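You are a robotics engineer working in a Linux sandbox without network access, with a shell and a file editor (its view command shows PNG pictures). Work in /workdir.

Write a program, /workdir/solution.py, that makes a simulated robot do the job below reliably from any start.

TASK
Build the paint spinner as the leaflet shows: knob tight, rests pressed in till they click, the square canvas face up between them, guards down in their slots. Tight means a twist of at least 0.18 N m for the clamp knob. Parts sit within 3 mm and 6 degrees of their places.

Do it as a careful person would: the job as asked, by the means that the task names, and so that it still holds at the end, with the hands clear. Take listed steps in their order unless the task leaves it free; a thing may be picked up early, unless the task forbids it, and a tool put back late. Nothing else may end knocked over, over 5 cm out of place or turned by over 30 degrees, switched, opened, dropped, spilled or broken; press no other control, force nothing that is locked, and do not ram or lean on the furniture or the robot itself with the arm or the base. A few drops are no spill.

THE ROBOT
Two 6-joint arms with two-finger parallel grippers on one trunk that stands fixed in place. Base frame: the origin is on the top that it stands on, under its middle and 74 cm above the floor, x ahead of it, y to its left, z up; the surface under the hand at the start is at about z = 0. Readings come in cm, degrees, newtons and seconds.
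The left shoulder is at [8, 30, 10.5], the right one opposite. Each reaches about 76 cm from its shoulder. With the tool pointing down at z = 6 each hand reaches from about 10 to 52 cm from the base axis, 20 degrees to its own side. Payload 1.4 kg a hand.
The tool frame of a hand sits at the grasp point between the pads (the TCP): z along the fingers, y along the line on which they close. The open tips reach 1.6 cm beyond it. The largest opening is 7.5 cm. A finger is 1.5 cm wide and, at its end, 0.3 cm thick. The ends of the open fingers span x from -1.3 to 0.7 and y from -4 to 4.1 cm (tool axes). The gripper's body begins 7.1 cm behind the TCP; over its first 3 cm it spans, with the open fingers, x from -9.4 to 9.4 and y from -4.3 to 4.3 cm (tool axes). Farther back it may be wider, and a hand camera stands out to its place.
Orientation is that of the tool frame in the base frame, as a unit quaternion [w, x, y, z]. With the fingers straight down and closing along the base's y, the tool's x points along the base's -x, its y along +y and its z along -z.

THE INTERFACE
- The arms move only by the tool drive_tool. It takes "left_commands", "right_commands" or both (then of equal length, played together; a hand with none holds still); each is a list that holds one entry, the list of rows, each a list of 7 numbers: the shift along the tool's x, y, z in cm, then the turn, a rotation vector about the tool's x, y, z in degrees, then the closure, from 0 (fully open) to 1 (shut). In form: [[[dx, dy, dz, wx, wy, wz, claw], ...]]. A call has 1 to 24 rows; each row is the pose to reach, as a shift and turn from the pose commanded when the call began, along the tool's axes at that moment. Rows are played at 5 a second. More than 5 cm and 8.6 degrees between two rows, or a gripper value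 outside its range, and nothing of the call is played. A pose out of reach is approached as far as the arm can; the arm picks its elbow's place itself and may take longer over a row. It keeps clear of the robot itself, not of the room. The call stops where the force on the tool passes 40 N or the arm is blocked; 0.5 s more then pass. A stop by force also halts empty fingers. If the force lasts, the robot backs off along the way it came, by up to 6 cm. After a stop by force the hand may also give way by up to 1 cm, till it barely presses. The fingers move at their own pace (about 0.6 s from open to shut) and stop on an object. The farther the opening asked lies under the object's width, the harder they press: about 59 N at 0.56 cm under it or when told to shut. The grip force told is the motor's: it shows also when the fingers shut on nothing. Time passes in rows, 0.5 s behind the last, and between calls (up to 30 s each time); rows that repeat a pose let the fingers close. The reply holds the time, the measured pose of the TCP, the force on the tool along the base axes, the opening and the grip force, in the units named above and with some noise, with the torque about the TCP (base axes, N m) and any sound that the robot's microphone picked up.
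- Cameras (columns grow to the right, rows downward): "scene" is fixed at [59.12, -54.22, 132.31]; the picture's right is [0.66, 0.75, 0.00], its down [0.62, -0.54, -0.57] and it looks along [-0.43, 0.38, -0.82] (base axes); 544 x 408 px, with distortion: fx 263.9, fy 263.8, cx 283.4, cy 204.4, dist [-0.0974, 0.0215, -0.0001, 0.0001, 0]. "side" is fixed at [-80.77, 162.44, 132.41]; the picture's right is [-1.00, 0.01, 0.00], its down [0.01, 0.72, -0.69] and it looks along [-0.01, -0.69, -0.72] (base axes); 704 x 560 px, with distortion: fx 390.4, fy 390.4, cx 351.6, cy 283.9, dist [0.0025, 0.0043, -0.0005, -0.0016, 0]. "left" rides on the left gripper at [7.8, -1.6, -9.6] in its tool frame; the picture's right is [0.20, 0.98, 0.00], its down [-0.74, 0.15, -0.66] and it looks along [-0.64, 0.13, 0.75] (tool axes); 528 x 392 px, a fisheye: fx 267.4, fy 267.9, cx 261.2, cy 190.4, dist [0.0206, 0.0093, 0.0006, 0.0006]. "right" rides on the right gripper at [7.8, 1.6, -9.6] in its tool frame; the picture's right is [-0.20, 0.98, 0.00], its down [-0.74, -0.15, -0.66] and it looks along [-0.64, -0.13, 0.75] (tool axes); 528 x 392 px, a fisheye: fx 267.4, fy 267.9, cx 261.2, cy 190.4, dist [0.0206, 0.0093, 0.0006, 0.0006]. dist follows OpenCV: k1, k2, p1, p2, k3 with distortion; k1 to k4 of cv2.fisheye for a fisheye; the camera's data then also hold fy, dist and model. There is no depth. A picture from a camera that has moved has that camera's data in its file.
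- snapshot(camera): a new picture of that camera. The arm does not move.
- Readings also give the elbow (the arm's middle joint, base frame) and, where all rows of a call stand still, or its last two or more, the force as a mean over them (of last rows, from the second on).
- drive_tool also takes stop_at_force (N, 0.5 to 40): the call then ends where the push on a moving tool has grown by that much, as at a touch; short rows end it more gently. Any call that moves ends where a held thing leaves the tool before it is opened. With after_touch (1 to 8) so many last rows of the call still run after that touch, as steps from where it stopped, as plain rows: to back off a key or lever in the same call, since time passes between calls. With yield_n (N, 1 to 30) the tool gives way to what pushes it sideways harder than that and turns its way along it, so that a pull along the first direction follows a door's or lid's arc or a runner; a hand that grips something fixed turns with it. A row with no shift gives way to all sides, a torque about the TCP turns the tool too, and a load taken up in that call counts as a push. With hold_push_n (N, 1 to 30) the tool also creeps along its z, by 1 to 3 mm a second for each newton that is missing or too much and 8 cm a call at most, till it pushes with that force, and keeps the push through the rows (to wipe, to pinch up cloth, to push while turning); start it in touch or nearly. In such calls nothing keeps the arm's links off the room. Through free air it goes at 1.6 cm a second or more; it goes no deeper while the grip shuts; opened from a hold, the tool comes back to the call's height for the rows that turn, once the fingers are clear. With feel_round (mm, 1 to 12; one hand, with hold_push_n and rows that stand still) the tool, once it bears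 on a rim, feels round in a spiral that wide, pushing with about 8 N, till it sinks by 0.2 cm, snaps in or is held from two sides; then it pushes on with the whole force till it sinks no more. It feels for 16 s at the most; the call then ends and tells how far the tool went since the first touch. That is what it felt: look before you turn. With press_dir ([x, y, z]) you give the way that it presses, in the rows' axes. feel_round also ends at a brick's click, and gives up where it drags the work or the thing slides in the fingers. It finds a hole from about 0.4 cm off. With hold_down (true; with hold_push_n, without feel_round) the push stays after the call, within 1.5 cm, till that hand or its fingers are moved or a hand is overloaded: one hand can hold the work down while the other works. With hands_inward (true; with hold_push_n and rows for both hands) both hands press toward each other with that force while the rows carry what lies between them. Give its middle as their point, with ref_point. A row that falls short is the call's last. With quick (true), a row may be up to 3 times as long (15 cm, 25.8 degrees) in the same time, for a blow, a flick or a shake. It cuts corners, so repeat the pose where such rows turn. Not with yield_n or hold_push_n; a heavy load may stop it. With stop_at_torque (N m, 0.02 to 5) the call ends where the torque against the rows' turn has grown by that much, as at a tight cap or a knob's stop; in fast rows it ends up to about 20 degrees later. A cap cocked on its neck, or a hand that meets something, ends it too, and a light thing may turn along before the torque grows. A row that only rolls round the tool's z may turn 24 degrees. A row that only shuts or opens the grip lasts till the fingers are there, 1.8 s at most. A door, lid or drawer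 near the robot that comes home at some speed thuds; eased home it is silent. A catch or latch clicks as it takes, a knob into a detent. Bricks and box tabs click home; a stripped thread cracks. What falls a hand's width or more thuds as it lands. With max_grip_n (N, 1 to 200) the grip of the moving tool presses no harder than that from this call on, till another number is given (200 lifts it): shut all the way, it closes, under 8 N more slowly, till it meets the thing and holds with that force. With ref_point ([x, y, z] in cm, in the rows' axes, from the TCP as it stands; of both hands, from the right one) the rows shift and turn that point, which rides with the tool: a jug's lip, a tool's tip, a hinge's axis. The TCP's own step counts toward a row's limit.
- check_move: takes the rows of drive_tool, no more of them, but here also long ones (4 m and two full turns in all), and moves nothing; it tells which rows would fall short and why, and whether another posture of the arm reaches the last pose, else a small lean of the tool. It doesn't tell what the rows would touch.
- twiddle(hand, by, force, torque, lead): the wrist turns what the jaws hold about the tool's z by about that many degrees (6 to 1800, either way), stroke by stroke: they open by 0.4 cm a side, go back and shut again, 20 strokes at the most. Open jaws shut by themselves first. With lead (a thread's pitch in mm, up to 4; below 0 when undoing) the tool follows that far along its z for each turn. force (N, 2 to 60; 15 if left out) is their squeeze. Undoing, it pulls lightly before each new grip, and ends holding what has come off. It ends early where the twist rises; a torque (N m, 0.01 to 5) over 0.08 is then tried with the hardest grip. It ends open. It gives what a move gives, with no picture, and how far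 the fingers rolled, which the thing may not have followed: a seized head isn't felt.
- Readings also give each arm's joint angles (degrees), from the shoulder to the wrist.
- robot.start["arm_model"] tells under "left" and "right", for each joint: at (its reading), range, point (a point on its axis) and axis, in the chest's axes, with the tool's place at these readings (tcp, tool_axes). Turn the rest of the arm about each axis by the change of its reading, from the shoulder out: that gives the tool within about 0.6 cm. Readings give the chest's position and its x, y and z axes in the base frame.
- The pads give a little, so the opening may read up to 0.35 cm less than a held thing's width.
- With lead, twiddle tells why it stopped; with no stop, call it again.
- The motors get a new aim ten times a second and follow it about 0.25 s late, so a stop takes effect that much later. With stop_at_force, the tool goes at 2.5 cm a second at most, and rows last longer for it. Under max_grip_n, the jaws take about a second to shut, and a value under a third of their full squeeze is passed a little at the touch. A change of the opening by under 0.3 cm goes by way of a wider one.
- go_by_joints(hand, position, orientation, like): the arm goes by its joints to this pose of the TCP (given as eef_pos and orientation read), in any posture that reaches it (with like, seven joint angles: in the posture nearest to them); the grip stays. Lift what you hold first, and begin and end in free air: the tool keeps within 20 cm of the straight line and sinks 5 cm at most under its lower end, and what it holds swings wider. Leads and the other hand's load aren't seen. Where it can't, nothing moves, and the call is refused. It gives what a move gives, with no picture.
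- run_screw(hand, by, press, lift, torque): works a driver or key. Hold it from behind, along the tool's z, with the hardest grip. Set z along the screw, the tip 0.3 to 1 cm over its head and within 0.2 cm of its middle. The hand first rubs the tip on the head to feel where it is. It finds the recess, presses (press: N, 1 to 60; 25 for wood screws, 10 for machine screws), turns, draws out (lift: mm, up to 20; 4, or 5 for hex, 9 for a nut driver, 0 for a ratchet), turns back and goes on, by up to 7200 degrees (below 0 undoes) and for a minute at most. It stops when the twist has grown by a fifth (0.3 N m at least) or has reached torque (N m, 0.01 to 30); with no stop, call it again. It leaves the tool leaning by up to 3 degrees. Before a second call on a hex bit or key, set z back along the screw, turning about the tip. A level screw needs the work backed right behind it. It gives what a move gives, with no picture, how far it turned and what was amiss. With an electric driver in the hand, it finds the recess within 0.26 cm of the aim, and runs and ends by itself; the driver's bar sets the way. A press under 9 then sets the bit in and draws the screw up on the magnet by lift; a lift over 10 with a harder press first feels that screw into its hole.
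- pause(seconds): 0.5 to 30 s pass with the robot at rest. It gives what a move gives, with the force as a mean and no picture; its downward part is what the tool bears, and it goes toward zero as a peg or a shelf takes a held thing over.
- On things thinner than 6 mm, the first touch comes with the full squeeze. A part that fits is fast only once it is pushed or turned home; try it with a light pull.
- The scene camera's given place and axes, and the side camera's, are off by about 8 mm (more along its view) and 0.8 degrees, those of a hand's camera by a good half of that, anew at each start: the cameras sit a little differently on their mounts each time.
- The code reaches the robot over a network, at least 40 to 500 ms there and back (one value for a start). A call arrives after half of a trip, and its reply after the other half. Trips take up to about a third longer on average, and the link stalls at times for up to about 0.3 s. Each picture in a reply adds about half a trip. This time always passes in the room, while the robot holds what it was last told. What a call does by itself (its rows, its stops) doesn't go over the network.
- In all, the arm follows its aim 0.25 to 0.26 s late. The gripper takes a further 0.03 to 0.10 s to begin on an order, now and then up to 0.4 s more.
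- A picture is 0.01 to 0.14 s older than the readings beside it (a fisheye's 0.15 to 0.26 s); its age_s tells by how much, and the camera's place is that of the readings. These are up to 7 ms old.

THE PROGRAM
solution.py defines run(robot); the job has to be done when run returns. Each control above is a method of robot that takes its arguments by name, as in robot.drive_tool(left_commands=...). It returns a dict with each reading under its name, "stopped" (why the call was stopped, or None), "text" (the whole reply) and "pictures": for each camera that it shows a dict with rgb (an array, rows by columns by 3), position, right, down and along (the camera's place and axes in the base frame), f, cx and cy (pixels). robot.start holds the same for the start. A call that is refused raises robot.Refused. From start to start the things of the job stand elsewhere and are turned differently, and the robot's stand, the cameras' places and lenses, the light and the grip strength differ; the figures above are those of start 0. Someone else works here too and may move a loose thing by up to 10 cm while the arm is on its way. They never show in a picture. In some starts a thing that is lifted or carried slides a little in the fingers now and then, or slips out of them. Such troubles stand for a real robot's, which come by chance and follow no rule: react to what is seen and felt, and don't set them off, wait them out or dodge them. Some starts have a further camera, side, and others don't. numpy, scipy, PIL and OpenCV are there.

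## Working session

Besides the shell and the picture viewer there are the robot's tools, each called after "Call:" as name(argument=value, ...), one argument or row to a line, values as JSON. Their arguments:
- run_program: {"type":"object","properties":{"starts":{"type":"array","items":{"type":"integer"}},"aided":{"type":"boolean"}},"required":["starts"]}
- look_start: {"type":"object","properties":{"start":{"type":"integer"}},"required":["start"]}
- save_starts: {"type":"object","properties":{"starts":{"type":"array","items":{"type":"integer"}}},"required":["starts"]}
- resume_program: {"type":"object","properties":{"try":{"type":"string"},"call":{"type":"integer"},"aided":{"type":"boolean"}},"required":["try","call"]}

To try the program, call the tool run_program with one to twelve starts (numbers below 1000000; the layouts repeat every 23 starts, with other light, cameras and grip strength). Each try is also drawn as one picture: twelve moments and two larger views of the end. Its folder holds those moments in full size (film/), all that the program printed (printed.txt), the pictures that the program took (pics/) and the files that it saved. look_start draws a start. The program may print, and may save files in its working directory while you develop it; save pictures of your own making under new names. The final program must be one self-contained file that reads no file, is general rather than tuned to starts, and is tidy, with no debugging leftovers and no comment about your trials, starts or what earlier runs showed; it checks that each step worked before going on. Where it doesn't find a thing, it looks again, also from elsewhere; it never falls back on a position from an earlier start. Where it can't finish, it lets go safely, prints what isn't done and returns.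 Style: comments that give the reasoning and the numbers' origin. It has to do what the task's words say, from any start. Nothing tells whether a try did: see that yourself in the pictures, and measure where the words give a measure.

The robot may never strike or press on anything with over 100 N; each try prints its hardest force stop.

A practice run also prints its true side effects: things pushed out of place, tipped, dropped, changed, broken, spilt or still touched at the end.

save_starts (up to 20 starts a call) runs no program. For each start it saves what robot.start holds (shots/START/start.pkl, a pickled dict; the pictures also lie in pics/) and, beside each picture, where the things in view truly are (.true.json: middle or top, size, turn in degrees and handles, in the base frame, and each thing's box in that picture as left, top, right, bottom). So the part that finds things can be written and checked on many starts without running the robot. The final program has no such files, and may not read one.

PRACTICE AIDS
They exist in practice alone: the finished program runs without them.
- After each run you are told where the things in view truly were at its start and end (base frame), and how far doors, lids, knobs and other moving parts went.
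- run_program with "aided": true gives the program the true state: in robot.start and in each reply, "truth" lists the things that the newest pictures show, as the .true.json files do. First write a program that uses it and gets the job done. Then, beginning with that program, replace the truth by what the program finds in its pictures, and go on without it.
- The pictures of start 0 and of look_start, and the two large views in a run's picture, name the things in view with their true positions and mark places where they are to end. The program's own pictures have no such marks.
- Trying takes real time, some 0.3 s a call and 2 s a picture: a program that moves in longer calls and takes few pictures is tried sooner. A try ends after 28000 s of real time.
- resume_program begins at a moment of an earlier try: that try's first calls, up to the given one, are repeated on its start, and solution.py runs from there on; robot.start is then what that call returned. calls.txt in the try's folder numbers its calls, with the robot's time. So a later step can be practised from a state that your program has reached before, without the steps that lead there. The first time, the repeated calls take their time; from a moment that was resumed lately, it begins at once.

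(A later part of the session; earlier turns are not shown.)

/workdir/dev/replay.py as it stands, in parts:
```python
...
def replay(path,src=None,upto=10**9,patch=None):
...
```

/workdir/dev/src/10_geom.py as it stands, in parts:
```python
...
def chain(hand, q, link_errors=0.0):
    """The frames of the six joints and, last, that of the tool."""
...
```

```bash
cd /workdir && cat dev/src/30_view.py dev/src/50_bench.py
```

```text
# ---------------------------------------------------------------- pictures

def pose_of_picture(picture):
    pose = shift(picture["position"])
    axes = np.array([picture["right"], picture["down"], picture["along"]]).T
    pose[:3, :3] = Rotation.from_matrix(axes).as_matrix()
    return pose


def sample(image, pixels):
    """Image values at a rows-by-columns array of fractional pixels."""
    p = pixels.astype(np.float32)
    return cv2.remap(image, p[..., 0], p[..., 1], cv2.INTER_LINEAR, borderMode=cv2.BORDER_CONSTANT)


class View:
    """A fisheye picture from a hand, and the true pose of the camera that took it."""

    def __init__(self, picture, arm, q):
        self.rgb, self.arm, self.q, self.width = picture["rgb"], arm, q, arm.width
        self.focal = np.array([picture["f"], picture["fy"]])
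        self.centre = np.array([picture["cx"], picture["cy"]])
        self.lens = np.r_[np.array(picture["dist"])[::-1], 1]
        self.maps = {}
        self.update_pose()

    def update_pose(self):
        self.pose = self.arm.tool(self.q) @ self.arm.mount()
        self.clear = self.clear_of_hand(self.width)

    @property
    def eye(self):
        return self.pose[:3, 3]

    def pixels(self, points, pose=None):
        p = place(inverse(self.pose if pose is None else pose), points)
        r = np.hypot(p[..., 0], p[..., 1]) + 1e-9
        angle = np.arctan2(r, p[..., 2])
        return p[..., :2] * (angle * np.polyval(self.lens, angle ** 2) / r)[..., None] * self.focal + self.centre

    def rays(self, pixels):
        m = (np.asarray(pixels, float) - self.centre) / self.focal
        angle = bent = norm(m) + 1e-9
        for _ in range(5):
            angle = bent / np.polyval(self.lens, angle ** 2)
        local = np.concatenate([m * (np.sin(angle) / bent)[..., None], np.cos(angle)[..., None]], -1)
        return local @ self.pose[:3, :3].T

    def at_height(self, pixels, z):
        rays = self.rays(pixels)
        return self.eye + rays * ((z - self.eye[2]) / np.minimum(rays[..., 2], -0.02))[..., None]

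    def clear_of_hand(self, opening):
        """1 where the picture shows neither its black corners nor the hand itself."""
        clear = np.zeros(self.rgb.shape[:2], np.uint8)
        cv2.circle(clear, tuple(int(c) for c in self.centre), int(1.1 * self.focal[0]), 1, -1)
        mount, y = self.arm.mount(), opening / 2
        # Cross-sections of a finger: z, x of its back edge, thickness.
        cuts = [(1.6, -0.75, 0.33), (-1.25, -3.1, 0.8), (-5.2, -6.5, 2.6), (-7.3, -7, 2.6)]
        shapes = [np.array([(x, s * (y + t), z) for z, back, thick in pair
                            for x, t in ((0.58, 0), (0.58, thick), (back, 0), (back, 0.3))])
                  for s in (-1, 1) for pair in zip(cuts, cuts[1:])]
        shapes.append(grid([0.6, -3], np.linspace(-5, 5, 9), [-6.3, -12]))
        for corners in shapes:
            hull = cv2.convexHull(np.round(self.pixels(corners, mount)).astype(np.int32))
            cv2.fillConvexPoly(clear, hull, 0)
        return cv2.erode(clear, np.ones((5, 5), np.uint8), borderValue=0)

    def shows(self, points, pose=None):
        p = np.round(self.pixels(points, pose)).astype(int)
        rows, columns = self.clear.shape
        return self.clear[np.clip(p[..., 1], 0, rows - 1), np.clip(p[..., 0], 0, columns - 1)] > 0

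    def plan(self, image, frame, half, scale):
        """`image` laid out on the x-y plane of `frame`, `scale` px to the cm, rows along x."""
        axis = np.arange(-half, half, 1 / scale)
        coarse = np.linspace(axis[0], axis[-1], 41)
        pixels = self.pixels(place(frame, grid(coarse, coarse, [0]))).reshape(41, 41, 2).astype(np.float32)
        index = grid(*[np.linspace(0, 40, len(axis))] * 2).T.reshape(2, len(axis), -1)
        pixels = np.stack([ndimage.map_coordinates(pixels[..., k], index, order=1) for k in (0, 1)], -1)
        return sample(image, pixels), sample(self.clear, pixels) > 0


# ------------------------------------------------------------- calibration

# The straight edges of the right hand's fingers that its camera sees in outline, triangulated
# from pictures at several openings: two ends (tool frame, fingers shut), which finger, and on
# which side (in y) the air is. The left hand is the mirror image.
FINGER_EDGES = [
    ((0.57, -0.38, 1.00), (0.60, -0.75, -1.25), -1, -1), ((0.60, -0.75, -1.25), (0.57, -2.34, -4.97), -1, -1),
    ((0.57, -2.34, -4.97), (0.40, -2.51, -7.15), -1, -1), ((0.51, 0.40, 1.06), (0.54, 0.79, -1.21), 1, 1),
    ((0.54, 0.79, -1.21), (0.55, 2.58, -5.50), 1, 1), ((0.55, 2.58, -5.50), (0.49, 2.58, -6.45), 1, 1),
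    ((0.51, -0.06, 1.60), (-0.71, 0.02, 1.34), -1, 1), ((-0.71, 0.02, 1.34), (-5.34, -0.25, -3.86), -1, 1),
    ((0.51, 0.06, 1.60), (-0.71, -0.02, 1.34), 1, -1), ((-0.71, -0.02, 1.34), (-5.34, 0.25, -3.86), 1, -1)]

# The spinner base in its own frame (origin on the bench under the pin), measured from pictures.
TRAY_Z, SEAT_Z, PIN_TOP = 1.4, 2.6, 5.6
BASE_HALF, POST_INNER, POST_TOP, SLOT_AT = 12.8, 10.1, 7.5, 11.8
# The paint marks printed on its tray, as the leaflet also shows them: x, y and area.
MARKS = np.array([
    (10.89, -3.55, 0.59), (8.64, 2.00, 1.09), (8.76, -1.44, 0.10), (8.15, -4.30, 0.10), (5.71, 7.04, 1.16),
    (6.42, -5.40, 0.42), (6.53, -2.88, 0.12), (4.56, 0.26, 0.42), (3.87, -1.00, 0.13), (3.04, 5.40, 0.11),
    (3.03, -5.77, 0.12), (2.76, -10.28, 0.41), (0.17, 6.39, 1.05), (-0.82, -5.90, 2.39), (-2.77, 5.01, 0.25),
    (-2.90, -7.02, 0.24), (-4.19, -11.38, 0.42), (-4.83, -9.67, 0.17), (-7.55, -5.13, 0.09),
    (-9.09, 4.50, 0.12), (-11.49, 7.23, 0.52)])
MARK_POINTS = np.c_[MARKS[:, :2], np.full(len(MARKS), TRAY_Z)]


def measure_fingers(view):
    """Where the camera sits relative to the open fingers, from their dark outline.
    Returns the mount's error and a matrix that weighs deviations from it, or None."""
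    mirror = np.array([1, -SIDE[view.arm.hand], 1])
    points, along, air = [], [], []
    for a, b, finger, side in FINGER_EDGES:
        a, b = np.array(a), np.array(b)
        for share in np.linspace(0.15, 0.82, int(2 * norm(b - a)) + 2):
            points.append(mirror * (a + share * (b - a) + [0, finger * view.width / 2, 0]))
            along.append(mirror * (b - a))
            air.append(side * mirror[1])
    points, air, nominal = np.array(points), np.array(air), camera_mount(view.arm.hand)
    tangents = unit(view.pixels(points + 0.01 * np.array(along), nominal) - view.pixels(points, nominal))
    normals = np.c_[tangents[:, 1], -tangents[:, 0]] * air[:, None]
    grey = view.rgb.astype(np.float32).mean(2)
    soft = cv2.GaussianBlur(np.log(grey + 10), (0, 0), 2)
    shifts = grid(*[np.arange(-1.5, 1.51, 0.15)] * 3)
    tried = view.pixels(points, nominal @ shift(shifts))
    contrast = np.minimum(sample(soft, tried + 3 * normals) - sample(soft, tried - 3 * normals), 0.6)
    error = np.r_[shifts[contrast.sum(1).argmax()], 0, 0, 0]
    for reach in (8, 5, 3, 2):
        at, steps = view.pixels(points, nominal @ twist(error)), np.arange(-reach, reach + 0.01, 0.2)
        profile = sample(grey, at[:, None] + steps[:, None] * normals[:, None])
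        found = at + normals * steps[ndimage.gaussian_filter1d(profile, 4, order=1).argmax(1), None]

        def misses(e):
            return ((view.pixels(points, nominal @ twist(e)) - found) * normals).sum(1)

        fit = least_squares(lambda e: np.r_[misses(e), 0.3 * e / ERROR_SPREAD[MOUNT_ERROR]], error,
                            loss="cauchy", f_scale=reach / 4)
        error = fit.x
    if np.mean(np.abs(misses(error)) < 0.8) < 0.75:
        return None
    # The outline itself is known to about 0.3 mm and 0.15 degree.
    spread = 0.25 * inverse(fit.jac.T @ fit.jac) + np.diag([0.03] * 3 + [0.15] * 3) ** 2
    return error, inverse(np.linalg.cholesky(spread))


def find_spots(view, frame, half, scale):
    """Bright spots on a blue-grey ground about the origin of `frame`: places (base frame) and areas."""
    plan, shown = view.plan(view.rgb, frame, half, scale)
    ground = cv2.medianBlur(plan, int(2.1 * scale) * 2 + 1).astype(np.float32)
    excess = cv2.GaussianBlur((plan - ground).max(2), (0, 0), 0.8)
    spoilt = ~shown | (plan.sum(2) < 0.6 * ground.sum(2)) | (ground[..., 2] < ground[..., 0])
    labels = ndimage.label(excess > 15)[0]
    spots = []
    for number, box in enumerate(ndimage.find_objects(labels), 1):
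        box = tuple(slice(max(s.start - 4, 0), s.stop + 4) for s in box)
        inside = labels[box] == number
        peak = excess[box][inside].max()
        if peak < 25 or max(inside.shape) > 4 * scale or spoilt[box][ndimage.binary_dilation(inside, iterations=3)].any():
            continue
        weight = np.clip((excess[box] / peak - 0.3) / 0.4, 0, 1) * inside
        middle = (np.array(ndimage.center_of_mass(weight)) + [box[0].start, box[1].start]) / scale - half
        spots.append([*place(frame, np.r_[middle, 0]), weight.sum() / scale ** 2])
    spots = np.reshape(spots, (-1, 4))
    return spots[:, :3], spots[:, 3]


def guess_base(view):
    """The rough pose of the base, from any two spots that could be two of its larger marks."""
    ahead = view.at_height([view.centre[0], 90], TRAY_Z)
    spots, areas = find_spots(view, shift(ahead), 30, 9)
    best, best_score = None, 5.5
    for i, j in itertools.combinations(np.flatnonzero(MARKS[:, 2] > 0.55), 2):
        span = MARK_POINTS[j] - MARK_POINTS[i]
        like = [np.flatnonzero(np.abs(np.log(areas / MARKS[k, 2])) < 0.6) for k in (i, j)]
        for a, b in itertools.product(*like):
            if abs(norm(spots[b] - spots[a]) / norm(span) - 1) < 0.12:
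                pose = (upright((spots[a] + spots[b]) / 2, heading(spots[b] - spots[a]) - heading(span))
                        @ shift(-(MARK_POINTS[i] + MARK_POINTS[j]) / 2))
                gaps = norm(place(pose, MARK_POINTS)[:, None] - spots).min(1)
                score = np.exp(-(gaps / 0.6) ** 2).sum()
                if score > best_score:
                    best, best_score = pose, score
    return best


class Sighting:
    """The base as one picture shows it: its pose in the camera's frame, and how sure that is."""

    def __init__(self, view, seen, information, marks):
        self.view, self.seen, self.information, self.marks = view, seen, information, marks


def sight_base(view, base, slack=(0.2, 0.3), least=4):
    """Fits the marks to the spots in a picture. `slack` is how far (cm, degrees) the base may
    seem off `base`. Returns None unless at least `least` marks fit to a pixel."""
    seen, taken = inverse(view.pose) @ base, view.pose
    prior, error = np.repeat(slack, 3), np.zeros(6)
    for gate in (0.8, 0.5, 0.3) if slack[0] > 0.5 else (0.55,):
        view.pose = base @ inverse(seen @ twist(error))
        spots, areas = find_spots(view, base @ shift(TRAY_Z * UP), 13, 13)
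        pixels, view.pose = view.pixels(spots), taken
        if len(spots) < least:
            return None
        gaps = norm(place(base, MARK_POINTS)[:, None] - spots)
        nearest = gaps.argmin(1)
        # A mark that is partly hidden has the wrong area, and its middle would mislead.
        used = (gaps.min(1) < gate) & (np.abs(areas[nearest] - MARKS[:, 2]) < 0.13 + 0.17 * MARKS[:, 2])

        def misses(e):
            return view.pixels(MARK_POINTS[used], inverse(seen @ twist(e))) - pixels[nearest[used]]

        while True:
            if used.sum() < min(least, 6):
                return None
            error, information = solve(lambda e: np.r_[misses(e).ravel() / 0.25, e / prior], error)
            off = norm(misses(error))
            if off.max() < 0.8:
                break
            used[np.flatnonzero(used)[off.argmax()]] = False
    if used.sum() < least:
        return None
    return Sighting(view, seen @ twist(error), information - np.diag(0.99 / prior ** 2), used.sum())


def calibrate(arm, fingers, sightings, base, base_is_known):
    """Sets the arm's errors so that all its sightings show the base in one place; returns that
    place. The first arm to be calibrated settles where the base is, and the second goes by it."""
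    q = np.array([s.view.q for s in sightings])
    # Gear play and the age of a picture leave about 0.7 mm and 0.15 degree that no model explains.
    play = np.diag([0.07] * 3 + [0.15] * 3) ** 2
    weights = [inverse(np.linalg.cholesky(inverse(s.information) + play)) for s in sightings]

    def moved_base(x):
        return base @ upright([x[-3], x[-2], 0], x[-1])

    def residuals(x):
        errors = x[:-3]
        expected = inverse(arm.frames(q, errors)[-1] @ arm.mount(errors)) @ moved_base(x)
        misses = [w @ untwist(inverse(s.seen) @ e) for w, s, e in zip(weights, sightings, expected)]
        return np.concatenate(misses + [errors / ERROR_SPREAD, fingers[1] @ (errors[MOUNT_ERROR] - fingers[0]),
                                        x[-3:] / (0.001 if base_is_known else 20)])

    x = solve(residuals, np.r_[arm.errors, 0, 0, 0], 3)[0]
    arm.errors = x[:-3]
    return moved_base(x)


# ------------------------------------------------------------ looking round

class Bench:
    """What is known of the bench, its walls and the things on it, and how to learn more."""

    def __init__(self, robot):
        self.robot = robot
        # Until the bench has been looked over, all that is lower than the guards counts as
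        # taken, and the walls as standing just beyond where the hands start.
        self.solids = {
            "bench": Solid.spanning([-200, -200, -50], [200, 200, 0]),
            "unseen": Solid.spanning([14, -200, 0], [200, 200, 14.5]),
            "camera mast": Solid.spanning([-14, -5.5, 0], [5.5, 5.5, 70]),
            "leaflets": Solid.spanning([53, -200, 0], [200, 200, 200])}
        self.left, self.right = self.arms = [Arm(robot, hand, self.solids) for hand in SIDE]
        self.left.other, self.right.other = self.right, self.left
        self.set_wall(self.right.tool()[1, 3] - 9)
        self.views, self.base, self.fingers = [], None, {}
        self.sightings = {arm: [] for arm in self.arms}
        self.rng = np.random.default_rng(1)

    def set_wall(self, y):
        self.wall_y = y
        self.solids["side wall"] = Solid.spanning([-200, -300, 0], [200, y, 200])

    def look(self, arm):
        self.views.append(arm.look())
        return self.views[-1]

    def raise_hands(self):
        """Straight up first, since a hand may start between two guards. The wrist's stop
        allows that height only with the tool leaning outward."""
        for arm in self.arms:
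            tool = arm.tool()
            toward = heading(tool[:3, 3] - arm.foot)
            arm.straight(shift([*tool[:2, 3], 21]) @ hand_down(heading(-tool[:3, 0]), 24, toward), 1.5)
            arm.travel(self.parking(arm))

    @staticmethod
    def parking(arm):
        """Folded up over its own shoulder, clear of the bench and of the other arm."""
        return np.array([20 if arm.hand == "left" else 0, -38, 80, 80, 0, 0.0])

    def measure_hand(self, arm):
        for lean in (0, -25, 25):
            if lean:
                arm.travel(self.parking(arm) + [0, 0, 0, -15, 0, lean])
            self.fingers[arm] = measure_fingers(self.look(arm))
            if self.fingers[arm]:
                arm.errors[MOUNT_ERROR] = self.fingers[arm][0]
                return
        raise Trouble(f"the {arm.hand} camera does not show its fingers")

    def viewpoints(self, arm, count=5000):
        """Random postures that are well clear of everything and look down, with their cameras."""
        q = self.rng.uniform([-100, -35, 25, 35, -50, -114], [100, 55, 125, 86, 50, 114], (count, 6))
        cameras = arm.tool(q) @ arm.mount()
        good = place(cameras, [0, -0.4, 0.9])[:, 2] - cameras[:, 2, 3] < -0.65
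        q, cameras = q[good], cameras[good]
        good = arm.clearance(q, 0.5) > 2.5
        return q[good], cameras[good]

    @staticmethod
    def sharpness(view, cameras, points):
        """Pixels to the cm on level ground, in the foreshortened direction; 0 where not shown."""
        sight = cameras[..., None, :3, 3] - points
        return view.shows(points, cameras) * view.focal[0] * sight[..., 2] / norm(sight) ** 2

    def look_over(self, arm, points, wanted):
        """Takes the picture that best covers `points`, each weighed by `wanted`."""
        q, cameras = self.viewpoints(arm)
        sharp = self.sharpness(self.narrow_view[arm], cameras, points)
        gain = np.clip((sharp - 4) / 3, 0, 1) @ wanted / (1 + np.abs(q - arm.q).max(1) / 300)
        arm.travel(q[gain.argmax()], 0.5, 1)
        return self.look(arm)

    def find_base(self, arm):
        points = grid([32, 38, 44], np.arange(-34, 10, 4), [TRAY_Z])
        wanted = np.ones(len(points))
        for _ in range(8):
            view = self.look_over(arm, points, wanted)
            guess = guess_base(view)
            sighting = guess is not None and sight_base(view, guess, (3, 5), 9)
            if sighting:
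                pose = view.pose @ sighting.seen
                self.sightings[arm].append(sighting)
                return upright(pose[:3, 3] * [1, 1, 0], heading(pose[:3, 0]))
            wanted[view.shows(points)] *= 0.4
        raise Trouble("the spinner base is not to be seen")

    def calibrate_arm(self, arm):
        """Looks at the base from seven postures, as unlike each other as can be."""
        is_known, sightings = self.base is not None, self.sightings[arm]
        if not is_known:
            self.base = self.find_base(arm)
        taken = [arm.q]
        for _ in range(14):
            q, cameras = self.viewpoints(arm, 12000)
            good = (self.sharpness(self.narrow_view[arm], cameras, place(self.base, MARK_POINTS)) - 3).clip(0, 3).sum(1)
            q = q[good >= min(0.85 * good.max(), np.sort(good)[-25])]
            unlike = norm((q[:, None] - taken) * [2, 1, 1, 1.5, 1.5, 0.7]).min(1)
            taken.append(q[(unlike - 0.15 * np.abs(q - arm.q).max(1)).argmax()])
            arm.travel(taken[-1], 0.5, 3)
            view = self.look(arm)
            guess = self.base if len(sightings) >= 3 else guess_base(view)
            sighting = guess is not None and sight_base(view, guess, (3, 5), 8)
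            if sighting:
                sightings.append(sighting)
                self.base = calibrate(arm, self.fingers[arm], sightings, self.base, is_known)
            if len(sightings) == 7:
                break
        if len(sightings) < 4:
            raise Trouble(f"the {arm.hand} camera does not make out the base")
        for view in self.views:
            view.update_pose()

    def get_ready(self):
        self.raise_hands()
        self.narrow_view = {}
        for arm in (self.right, self.left):
            self.measure_hand(arm)
            self.narrow_view[arm] = View(self.robot.start["pictures"][arm.hand], arm, arm.q)
            self.narrow_view[arm].clear = self.narrow_view[arm].clear_of_hand(0.5)
```

```bash
cd /workdir && cat dev/build.py dev/harness.py dev/x/e4.py dev/x/close.py dev/replay.py dev/fake.py
```

```text
import glob,sys
src=''.join(open(f).read() for f in sorted(glob.glob('/workdir/dev/src/*.py')))
for f in sys.argv[1:]: src+='\n'+open(f).read()
src+=open('/workdir/dev/harness.py').read()
compile(src,'solution.py','exec'); open('/workdir/solution.py','w').write(src)

# ======================= development harness (not in the final program)
import pickle as _pk, time as _tm, traceback as _tb
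np.set_printoptions(precision=2, suppress=True, linewidth=170)
class Rec:
    def __init__(s, robot):
        s._r = robot; s.start = robot.start; s.Refused = robot.Refused; s.log = []; s.truth = {}; s.time = 0; s.n = 0; s.last_truth = []; s.real = {}
        s._note('start', {}, robot.start)
    def _note(s, n, k, r):
        s.time = r.get('time', s.time)
        if r.get('truth') and (n in ('start', 'snapshot')):
            s.last_truth = r['truth']
            for t in r['truth']:
                L = s.truth.setdefault(t['name'], [])
                L[:] = [u for u in L if norm(np.subtract(u['centre'], t['centre'])) > 1.5] + [t]
        c = dict(r); c['pictures'] = {h: dict(p, rgb=cv2.imencode('.png', p['rgb'])[1]) for h, p in r.get('pictures', {}).items()}
        s.log.append((n, k, c))
    def __getattr__(s, n):
        def f(**k):
            t = _tm.time(); s.n += 1
            try: r = getattr(s._r, n)(**k)
            except s._r.Refused as e:
                s.log.append((n, k, {'refused': str(e)})); raise
            s.real[n] = s.real.get(n, 0) + _tm.time() - t
            s._note(n, k, r)
            if r.get('stopped'): note('stopped:', r['stopped'][:150])
            for l in r.get('text', '').split('\n'):
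                if n != 'snapshot' and not l.startswith(('time', 'left_', 'right_', 'chest', 'head', 'stopped', 'left joints', 'right joints', 'hardest', 'stops so')): note('text:', l[:300])
            return r
        return f
REC = None
def note(*a): print('[%d %.0fs]' % (REC.n, REC.time) if REC else '', *[round(float(x), 2) if isinstance(x, (float, np.floating)) else x for x in a], file=_NOTES, flush=True)
import sys as _sys
_NOTES = _sys.stdout
_run = run
def run(robot):
    global REC, _NOTES
    live = not hasattr(robot, 'is_replay')
    if live: _NOTES = open('notes.txt', 'w')
    REC = Rec(robot); t = _tm.time(); c = _tm.process_time()
    try: _run(REC)
    except Exception:
        if not live: raise
        print(_tb.format_exc()[-700:]); note(_tb.format_exc())
    note('real', round(_tm.time() - t), 'cpu', round(_tm.process_time() - c), {k: round(v) for k, v in REC.real.items()})
    if live: _pk.dump(REC.log, open('log.pkl', 'wb'))
def run(robot):
    b=Bench(robot); b.get_ready()
    for a in b.arms: note(a.hand,b.fingers[a][0])
    b.calibrate_arm(b.right); note('base',b.base[:3,3],heading(b.base[:3,0]),b.right.errors[:9],[s.marks for s in b.sightings[b.right]])
    b.set_wall(b.base[1,3]-43)
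    pts=grid(np.arange(5,59,3),np.arange(b.wall_y,40,3),[0]); cnt=np.zeros(len(pts))
    for arm,n in ((b.right,10),(b.left,7)):
        if arm is b.left:
            b.right.travel(b.parking(b.right)); b.calibrate_arm(arm); note(arm.errors[:9],[s.marks for s in b.sightings[arm]])
        for i in range(n):
            cnt=sum(np.clip((b.sharpness(v,v.pose,pts)-4)/3,0,1) for v in b.views)
            b.look_over(arm,pts,np.clip(2-cnt,0,2)**2*(1 if arm is b.left else pts[:,1]<0))
            note('cover',(cnt>.9).mean(),(cnt>1.8).mean())
    b.left.travel(b.parking(b.left))
    ns=len(b.views)
    tb=robot.truth['spinner base'][0]; W=b.base@inverse(upright([*tb['centre'][:2],0],tb['yaw']+90))
    out={'W':W,'truth':robot.truth,'base':b.base,'ns':ns}
    def save():
        out['views']=[dict(rgb=cv2.imencode('.png',v.rgb)[1],pose=v.pose,hand=v.arm.hand,width=v.width,q=v.q,errors=v.arm.errors,tag=getattr(v,'tag',None)) for v in b.views]
        _pk.dump(out,open('views.pkl','wb'))
    save()
    if not CLOSE: return
    del b.solids['unseen']
    for n,L in robot.truth.items():
        for i,t in enumerate(L): b.solids[n+str(i)]=Solid(W@upright(t['centre'],t['yaw']),np.array(t['size'])/2)
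    for n in ['ball bearing','brass spacer','spinner hub','black spinner arm','orange spinner arm','clamp knob','canvas rest','square canvas','splash guard']:
        t=robot.truth[n][-1]; c=place(W,np.array(t['centre'])); arm=b.right if c[1]<5 else b.left
        arm.other.travel(b.parking(arm.other))
        prev=[]
        for el in (80,55,40,25):
            N=4000; r=b.rng
            T=hand_down(r.uniform(-180,180,N),r.uniform(0,60,N),r.uniform(-180,180,N)); d=(13 if max(t['size'])<8 else 20)*r.uniform(1,1.5,N)
            C=T@arm.mount(); ray=C[:,:3,:3]@unit(np.array([0,-.38,.92])); T[:,:3,3]=c-ray*d[:,None]-C[:,:3,3]
            q=arm.joints_for(T); ok=room_in_joints(q)>2; q,ray,d=q[ok],ray[ok],d[ok]; ok=arm.clearance(q,.5)>2.5
            if not ok.any(): continue
            q,ray,d=q[ok],ray[ok],d[ok]
            cost=np.abs(np.degrees(np.arcsin(-ray[:,2]))-el)+3*d+sum(10*ray@p for p in prev); k=cost.argmin(); prev.append(ray[k])
            try: arm.travel(q[k],.5,2)
            except Trouble as e: note(e); continue
            b.look(arm).tag=n
    save()
CLOSE=True
import pickle,cv2,sys,numpy as np
class End(BaseException): pass
class Refused(Exception): pass
def dec(r):
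    r=dict(r); r['pictures']={h:dict(p,rgb=cv2.imdecode(p['rgb'],1)) for h,p in r.get('pictures',{}).items()}; return r
class Replay:
    is_replay=True; Refused=Refused
    def __init__(s,path,upto=10**9):
        s.log=pickle.load(open(path+'/log.pkl','rb')); s.start=dec(s.log[0][2]); s.i=0; s.upto=upto
    def __getattr__(s,n):
        def f(**k):
            s.i+=1
            if s.i>=len(s.log) or s.i>s.upto: raise End('end of log')
            m,kk,r=s.log[s.i]
            if m!=n: raise End(f'diverged at {s.i}: {m} logged, {n} asked')
            if 'refused' in r: raise Refused(r['refused'])
            return dec(r)
        return f
def replay(path,src=None,upto=10**9,patch=None):
    G={'__name__':'sol'}; f=src or path+'/solution.py'; exec(compile(open(f).read(),f,'exec'),G)
    if patch: patch(G)
    B=[]; init=G['Bench'].__init__
    def ini(s,*a): B.append(s); init(s,*a)
    G['Bench'].__init__=ini
    try: G['run'](Replay(path,upto))
    except End as e: print(e)
    return G,B[0]
if __name__=='__main__': replay(*sys.argv[1:])
# kinematic stand-in that only checks that the code runs
import pickle,numpy as np,time
G={};exec(compile(open('solution.py').read(),'solution.py','exec'),G)
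class F:
    is_replay=True; Refused=ValueError
    def __init__(s):
        s.start=pickle.load(open('shots/3/start.pkl','rb')); s.r=dict(s.start); s.r['pictures']={};s.r['text']='time'; s.T={}
        for h in G['SIDE']:
            a=G['Arm'](s,h,{}); s.T[h]=G['chain'](h,a.q)[-1]
    def drive_tool(s,**k):
        for h in G['SIDE']:
            if h+'_commands' in k:
                r=np.array(k[h+'_commands'][0][-1]); s.T[h]=s.T[h]@G['twist'](r[:6]); q=G['joints_of'](h,s.T[h]); g=-G['SIDE'][h]
                s.r.update({h+'_joint angles':[g*q[0],q[1],0,q[2],q[3],90+g*q[4],g*q[5]],h+'_eef_pos':s.T[h][:3,3],h+'_grip_width':7.5*(1-r[6])}); print(h,len(k[h+'_commands'][0]),q,round(time.process_time(),1))
        return dict(s.r)
    def snapshot(s,camera): return {'pictures':{camera:s.start['pictures'][camera]}}
G['run'](F())
```

View /workdir/start0/pics/000_scene.png

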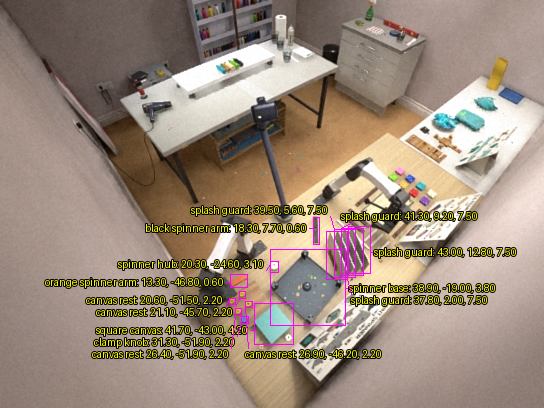

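```bash
cd /workdir && python3 dev/build.py dev/x/e4.py dev/x/close.py && tail -3 solution.py
```

```text
        print(_tb.format_exc()[-700:]); note(_tb.format_exc())
    note('real', round(_tm.time() - t), 'cpu', round(_tm.process_time() - c), {k: round(v) for k, v in REC.real.items()})
    if live: _pk.dump(REC.log, open('log.pkl', 'wb'))
```

Call:
run_program(
  starts=[3,0],
  aided=true,
)

```text
start 3: the program crashed; ended at 302 s after 132 calls; force stops 0; side effects: none; picture: runs/007_start3/film.png
truly, at the start (base frame, cm): spinner base middle [37.9, -5.6, 3.8], turned -90.0 degrees; ball bearing middle [17.3, 3.3, 1.2], turned -94.0 degrees; ball bearing middle [30.7, -42.1, 0.4], turned 88.0 degrees; brass spacer middle [12.3, 1.3, 0.7], turned 29.0 degrees; spinner hub middle [14.8, -34.3, 3.1], turned 111.0 degrees; black spinner arm middle [15.6, 4.6, 0.6], turned 91.0 degrees; orange spinner arm middle [23.3, 19.5, 0.6], turned -86.0 degrees; square canvas middle [46.8, -33.0, 4.2], turned -87.0 degrees; splash guard middle [45.2, 25.8, 7.5], turned -24.0 degrees; splash guard middle [43.6, 22.1, 7.5], turned -24.0 degrees; splash guard middle [42.0, 18.4, 7.5], turned -24.0 degrees; splash guard middle [40.4, 14.8, 7.5], turned -24.0 degrees; clamp knob middle [35.0, -36.3, 2.2], turned -24.0 degrees; canvas rest middle [24.1, -30.4, 2.2], turned 92.0 degrees; canvas rest middle [29.9, -30.2, 2.2], turned 92.0 degrees; canvas rest middle [24.3, -36.2, 2.2], turned 92.0 degrees
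truly, at the end (base frame, cm): spinner base middle [37.9, -5.6, 3.8], turned -90.0 degrees; ball bearing middle [17.3, 3.3, 1.2], turned -94.0 degrees; ball bearing middle [30.7, -42.1, 0.4], turned 88.0 degrees; brass spacer middle [12.3, 1.3, 0.7], turned 29.0 degrees; spinner hub middle [14.8, -34.3, 3.1], turned 111.0 degrees; black spinner arm middle [15.6, 4.6, 0.6], turned 91.0 degrees; orange spinner arm middle [23.3, 19.5, 0.6], turned -86.0 degrees; square canvas middle [46.8, -33.0, 4.2], turned -87.0 degrees; splash guard middle [45.2, 25.8, 7.5], turned -24.0 degrees; splash guard middle [43.6, 22.1, 7.5], turned -24.0 degrees; splash guard middle [42.0, 18.4, 7.5], turned -24.0 degrees; splash guard middle [40.4, 14.8, 7.5], turned -24.0 degrees; clamp knob middle [35.0, -36.3, 2.2], turned -24.0 degrees; canvas rest middle [24.1, -30.4, 2.2], turned 92.0 degrees; canvas rest middle [29.9, -30.2, 2.2], turned 92.0 degrees; canvas rest middle [24.3, -36.2, 2.2], turned 92.0 degrees
[4 11s] text: right hand out of reach, approached as far as the arm can: row 15 (row 15: the arm can't take that pose from this posture; short by 2.0 cm and 5.0 degrees)
[6 11s] left [ 0.28  0.06  0.03  0.09  0.02 -0.54]
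[6 11s] right [ 0.39  0.36  0.82 -0.12  0.45  0.09]
[31 77s] base [38.06 -5.81  0.  ] -0.03 [-0.   -0.17  0.27 -1.06 -0.08 -2.88  0.   -0.    0.03] [np.int64(20), np.int64(21), np.int64(9), np.int64(21), np.int64(17), np.int64(10), np.int64(16)]
[33 80s] cover 0.33 0.21
[35 83s] cover 0.38 0.24
[37 87s] cover 0.41 0.28
[40 97s] cover 0.49 0.32
[42 99s] cover 0.51 0.33
[44 102s] cover 0.56 0.37
[46 104s] cover 0.57 0.4
[48 107s] cover 0.61 0.44
[50 110s] cover 0.63 0.49
[52 114s] cover 0.63 0.49
[72 168s] [ 0.35  0.58 -0.07 -2.4  -0.31  1.21 -1.2  -0.38  0.17] [np.int64(19), np.int64(20), np.int64(18), np.int64(18), np.int64(18), np.int64(18), np.int64(15)]
[74 172s] cover 0.7 0.58
[76 175s] cover 0.82 0.59
[78 179s] cover 0.89 0.71
[80 182s] cover 0.95 0.75
[83 188s] cover 0.97 0.78
[85 194s] cover 0.98 0.82
[87 196s] cover 0.98 0.85
[97 222s] text: right hand out of reach, approached as far as the arm can: row 7 (row 7: joint 4 at its end (1 is at the shoulder); short by 0.7 cm and 5.0 degrees)
[132 302s] stopped: stopped in row 14 (right hand): the arm was blocked (forearm on something outside); the commanded pose is now the measured one
[132 302s] text: right hand out of reach, approached as far as the arm can: row 13 (row 13: the arm can't take that pose from this posture; short by 2.1 cm and 3.0 degrees)
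[132 302s] text: the right forearm leant on something, up to 163 N
Traceback (most recent call last):
  File "solution.py", line 909, in run
    try: _run(REC)
         ~~~~^^^^^
  File "solution.py", line 853, in run
    arm.other.travel(b.parking(arm.other))
    ~~~~~~~~~~~~~~~~^^^^^^^^^^^^^^^^^^^^^^
  File "solution.py", line 403, in travel
    raise Trouble(stopped)
<run_path>.Trouble: stopped in row 14 (right hand): the arm was blocked (forearm on something outside); the commanded pose is now the measured one

start 0: the program ran to its end; ended at 517 s after 195 calls; force stops 0; side effects: none; picture: runs/007_start0/film.png
truly, at the start (base frame, cm): spinner base middle [38.9, -19.0, 3.8], turned -84.0 degrees; ball bearing middle [13.5, -26.5, 0.4], turned 88.0 degrees; brass spacer middle [45.6, -53.3, 0.7], turned -131.0 degrees; spinner hub middle [20.3, -24.6, 3.1], turned 92.0 degrees; black spinner arm middle [18.3, 7.7, 0.6], turned -43.0 degrees; orange spinner arm middle [13.3, -46.8, 0.6], turned -100.0 degrees; square canvas middle [41.7, -43.0, 4.2], turned -90.0 degrees; splash guard middle [43.0, 12.8, 7.5], turned -26.0 degrees; splash guard middle [41.3, 9.2, 7.5], turned -26.0 degrees; splash guard middle [39.5, 5.6, 7.5], turned -26.0 degrees; splash guard middle [37.8, 2.0, 7.5], turned -26.0 degrees; clamp knob middle [31.3, -51.9, 2.2], turned -152.0 degrees; canvas rest middle [21.1, -45.7, 2.2], turned 86.0 degrees; canvas rest middle [26.9, -46.2, 2.2], turned 86.0 degrees; canvas rest middle [20.6, -51.5, 2.2], turned 86.0 degrees; canvas rest middle [26.4, -51.9, 2.2], turned 86.0 degrees
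truly, at the end (base frame, cm): spinner base middle [38.9, -19.0, 3.8], turned -84.0 degrees; ball bearing middle [13.5, -26.5, 0.4], turned 88.0 degrees; spinner hub middle [20.3, -24.6, 3.1], turned 92.0 degrees; black spinner arm middle [18.3, 7.7, 0.6], turned -43.0 degrees; orange spinner arm middle [13.3, -46.8, 0.6], turned -100.0 degrees; square canvas middle [41.7, -43.0, 4.2], turned -90.0 degrees; splash guard middle [43.0, 12.8, 7.5], turned -26.0 degrees; splash guard middle [41.3, 9.2, 7.5], turned -26.0 degrees; splash guard middle [39.5, 5.6, 7.5], turned -26.0 degrees; splash guard middle [37.8, 2.0, 7.5], turned -26.0 degrees; clamp knob middle [31.3, -51.9, 2.2], turned -152.0 degrees; canvas rest middle [21.1, -45.7, 2.2], turned 86.0 degrees; canvas rest middle [26.9, -46.2, 2.2], turned 86.0 degrees; canvas rest middle [20.6, -51.5, 2.2], turned 86.0 degrees; canvas rest middle [26.4, -51.9, 2.2], turned 86.0 degrees; guard stand middle [40.4, 7.4, 2.0], turned -116.0 degrees
[6 10s] left [ 0.23 -0.54 -0.34 -0.14  0.04  0.43]
[6 10s] right [ 0.32  0.05 -0.96 -0.62  0.33 -0.18]
[26 65s] base [ 39.45 -17.95   0.  ] 7.35 [ 0.   -0.06 -0.2  -1.61 -3.28 -1.15 -0.    0.   -0.03] [np.int64(18), np.int64(16), np.int64(18), np.int64(19), np.int64(21), np.int64(16), np.int64(17)]
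[28 69s] cover 0.29 0.21
[30 73s] cover 0.39 0.22
[33 80s] cover 0.45 0.28
[36 92s] cover 0.51 0.31
[38 97s] cover 0.57 0.34
[40 100s] cover 0.6 0.4
[42 104s] cover 0.62 0.43
[45 111s] cover 0.66 0.47
[48 118s] cover 0.67 0.51
[51 125s] cover 0.67 0.55
[70 182s] [ 1.04  0.56 -0.23 -0.02  0.84 -2.84  0.02  0.83  0.06] [np.int64(12), np.int64(16), np.int64(17), np.int64(12), np.int64(17), np.int64(18), np.int64(16)]
[72 188s] cover 0.74 0.68
[74 191s] cover 0.87 0.7
[76 194s] cover 0.93 0.79
[78 197s] cover 0.97 0.86
[81 208s] cover 0.98 0.88
[83 210s] cover 0.99 0.91
[85 214s] cover 1.0 0.92
[195 516s] real 385 cpu 51 {'drive_tool': 266, 'snapshot': 69}
```

```bash
cd /workdir && cat > dev/lg.py <<'E'
import pickle,sys,numpy as np
np.set_printoptions(precision=1,suppress=True,linewidth=170)
L=pickle.load(open(sys.argv[1]+'/log.pkl','rb')); a,b=int(sys.argv[2]),int(sys.argv[3]); h=sys.argv[4] if len(sys.argv)>4 else 'right'
for i in range(a,min(b+1,len(L))):
    n,k,r=L[i]
    if n=='snapshot' or 'refused' in r: print(i,n,r.get('refused','')); continue
    print(i,n,{x:(len(v[0]) if 'commands' in x else v) for x,v in k.items()},'t',r['time'],'p',r[h+'_eef_pos'],'q',r[h+'_joint angles'],'F',r.get(h+'_mean force',r[h+'_wrist_force']),'M',r[h+'_wrist_torque'],'w',r[h+'_grip_width'],r[h+'_gripper_force'],r['stopped'] or '')
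E
python3 dev/lg.py runs/007_start3 128 133; python3 dev/lg.py runs/007_start3 0 5;python3 dev/lg.py runs/007_start3 95 98; cat > dev/t5.py <<'E'
import sys; sys.path.insert(0,'dev')
from replay import *
np.set_printoptions(precision=1,suppress=True,linewidth=170)
def patch(G):
    s0=G['Arm'].send
    def send(s,c,*a,**k):
        n=G['REC'].n+1
        if n in (4,97,132) or n+1 in (132,):
            print(n); 
            for q in c: print(q, G['chain'](s.hand,q)[5][:3,3]-s.foot)
        return s0(s,c,*a,**k)
    G['Arm'].send=send
try: replay('runs/007_start3',patch=patch)
except Exception as e: print(e)
E
python3 dev/t5.py | grep -v cover
```

```text
[Errno 2] No such file or directory: 'runs/007_start3/log.pkl'Traceback (most recent call last):
  File "/workdir/dev/lg.py", line 3, in <module>
    L=pickle.load(open(sys.argv[1]+'/log.pkl','rb')); a,b=int(sys.argv[2]),int(sys.argv[3]); h=sys.argv[4] if len(sys.argv)>4 else 'right'
                  ~~~~^^^^^^^^^^^^^^^^^^^^^^^^^^^^^
FileNotFoundError: [Errno 2] No such file or directory: 'runs/007_start3/log.pkl'
Traceback (most recent call last):
  File "/workdir/dev/lg.py", line 3, in <module>
    L=pickle.load(open(sys.argv[1]+'/log.pkl','rb')); a,b=int(sys.argv[2]),int(sys.argv[3]); h=sys.argv[4] if len(sys.argv)>4 else 'right'
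                  ~~~~^^^^^^^^^^^^^^^^^^^^^^^^^^^^^
FileNotFoundError: [Errno 2] No such file or directory: 'runs/007_start3/log.pkl'
Traceback (most recent call last):
  File "/workdir/dev/lg.py", line 3, in <module>
    L=pickle.load(open(sys.argv[1]+'/log.pkl','rb')); a,b=int(sys.argv[2]),int(sys.argv[3]); h=sys.argv[4] if len(sys.argv)>4 else 'right'
                  ~~~~^^^^^^^^^^^^^^^^^^^^^^^^^^^^^
FileNotFoundError: [Errno 2] No such file or directory: 'runs/007_start3/log.pkl'
```

View /workdir/runs/007_start3/film.png

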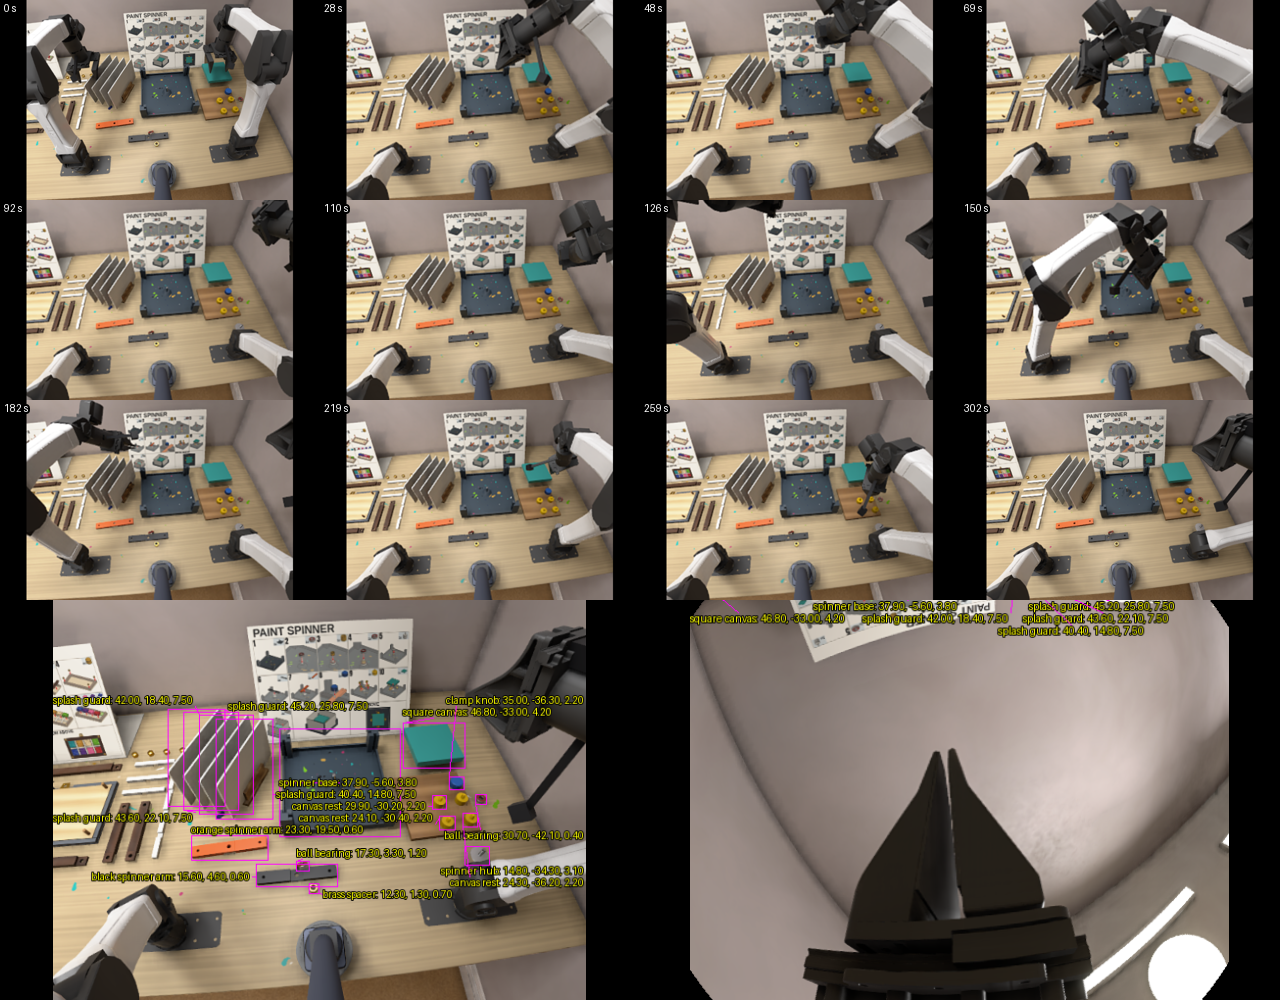

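```bash
cd /workdir && sed -i "s/live = not hasattr(robot, 'is_replay')/live = not hasattr(type(robot), 'is_replay')/" dev/harness.py && cat > dev/lib.py <<'E'
import glob,pickle,sys,time
exec(compile(''.join(open(f).read() for f in sorted(glob.glob('/workdir/dev/src/*.py'))),'/workdir/dev/all.py','exec'))
open('/workdir/dev/all.py','w').write(''.join(open(f).read() for f in sorted(glob.glob('/workdir/dev/src/*.py'))))
np.set_printoptions(precision=2,suppress=True,linewidth=170)
def note(*a): print(*a)
E
python3 - <<'E'
import sys; sys.path.insert(0,'dev')
from lib import *
for q in ([0,-38,80,80,0,0],[0,-38,110,80,0,0],[0,-35,120,70,0,0],[0,-30,115,70,0,0],[0,-45,135,60,0,0],[0,-25,105,80,0,0]):
    f=chain('right',np.array(q,float)); print(q,'elbow',f[2][:3,3],'wrist',f[5][:3,3],'tcp',f[6][:3,3],f[6][:3,2])
E
tail -5 runs/007_start3/calls.txt | cut -c1-600; ls runs/007_start3 runs/007_start0
```

```text
[0, -38, 80, 80, 0, 0] elbow [ -8.26 -30.    31.31] wrist [  9.95 -30.    49.61] tcp [ 21.73 -30.    37.06] [ 0.85  0.   -0.53]
[0, -38, 110, 80, 0, 0] elbow [ -8.26 -30.    31.31] wrist [ 16.66 -30.    38.05] tcp [ 20.59 -30.    21.3 ] [ 0.47  0.   -0.88]
[0, -35, 120, 70, 0, 0] elbow [ -7.14 -30.    32.13] wrist [ 19.87 -30.    33.53] tcp [ 22.91 -30.    16.6 ] [ 0.42  0.   -0.91]
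[0, -30, 115, 70, 0, 0] elbow [ -5.2  -30.    33.37] wrist [ 21.81 -30.    34.77] tcp [ 24.85 -30.    17.84] [ 0.42  0.   -0.91]
[0, -45, 135, 60, 0, 0] elbow [-10.67 -30.    29.17] wrist [ 17.53 -30.    28.76] tcp [ 22.03 -30.    12.16] [ 0.5   0.   -0.87]
[0, -25, 105, 80, 0, 0] elbow [ -3.16 -30.    34.43] wrist [ 22.46 -30.    37.64] tcp [ 24.01 -30.    20.51] [ 0.34  0.   -0.94]
128 293.4 s drive_tool
129 293.6 s snapshot
130 297.8 s drive_tool
131 298.0 s snapshot
132 301.7 s drive_tool
runs/007_start0:
calls.txt
film
film.png
pics
printed.txt
solution.py
views.pkl

runs/007_start3:
calls.txt
film
film.png
pics
printed.txt
solution.py
views.pkl
```

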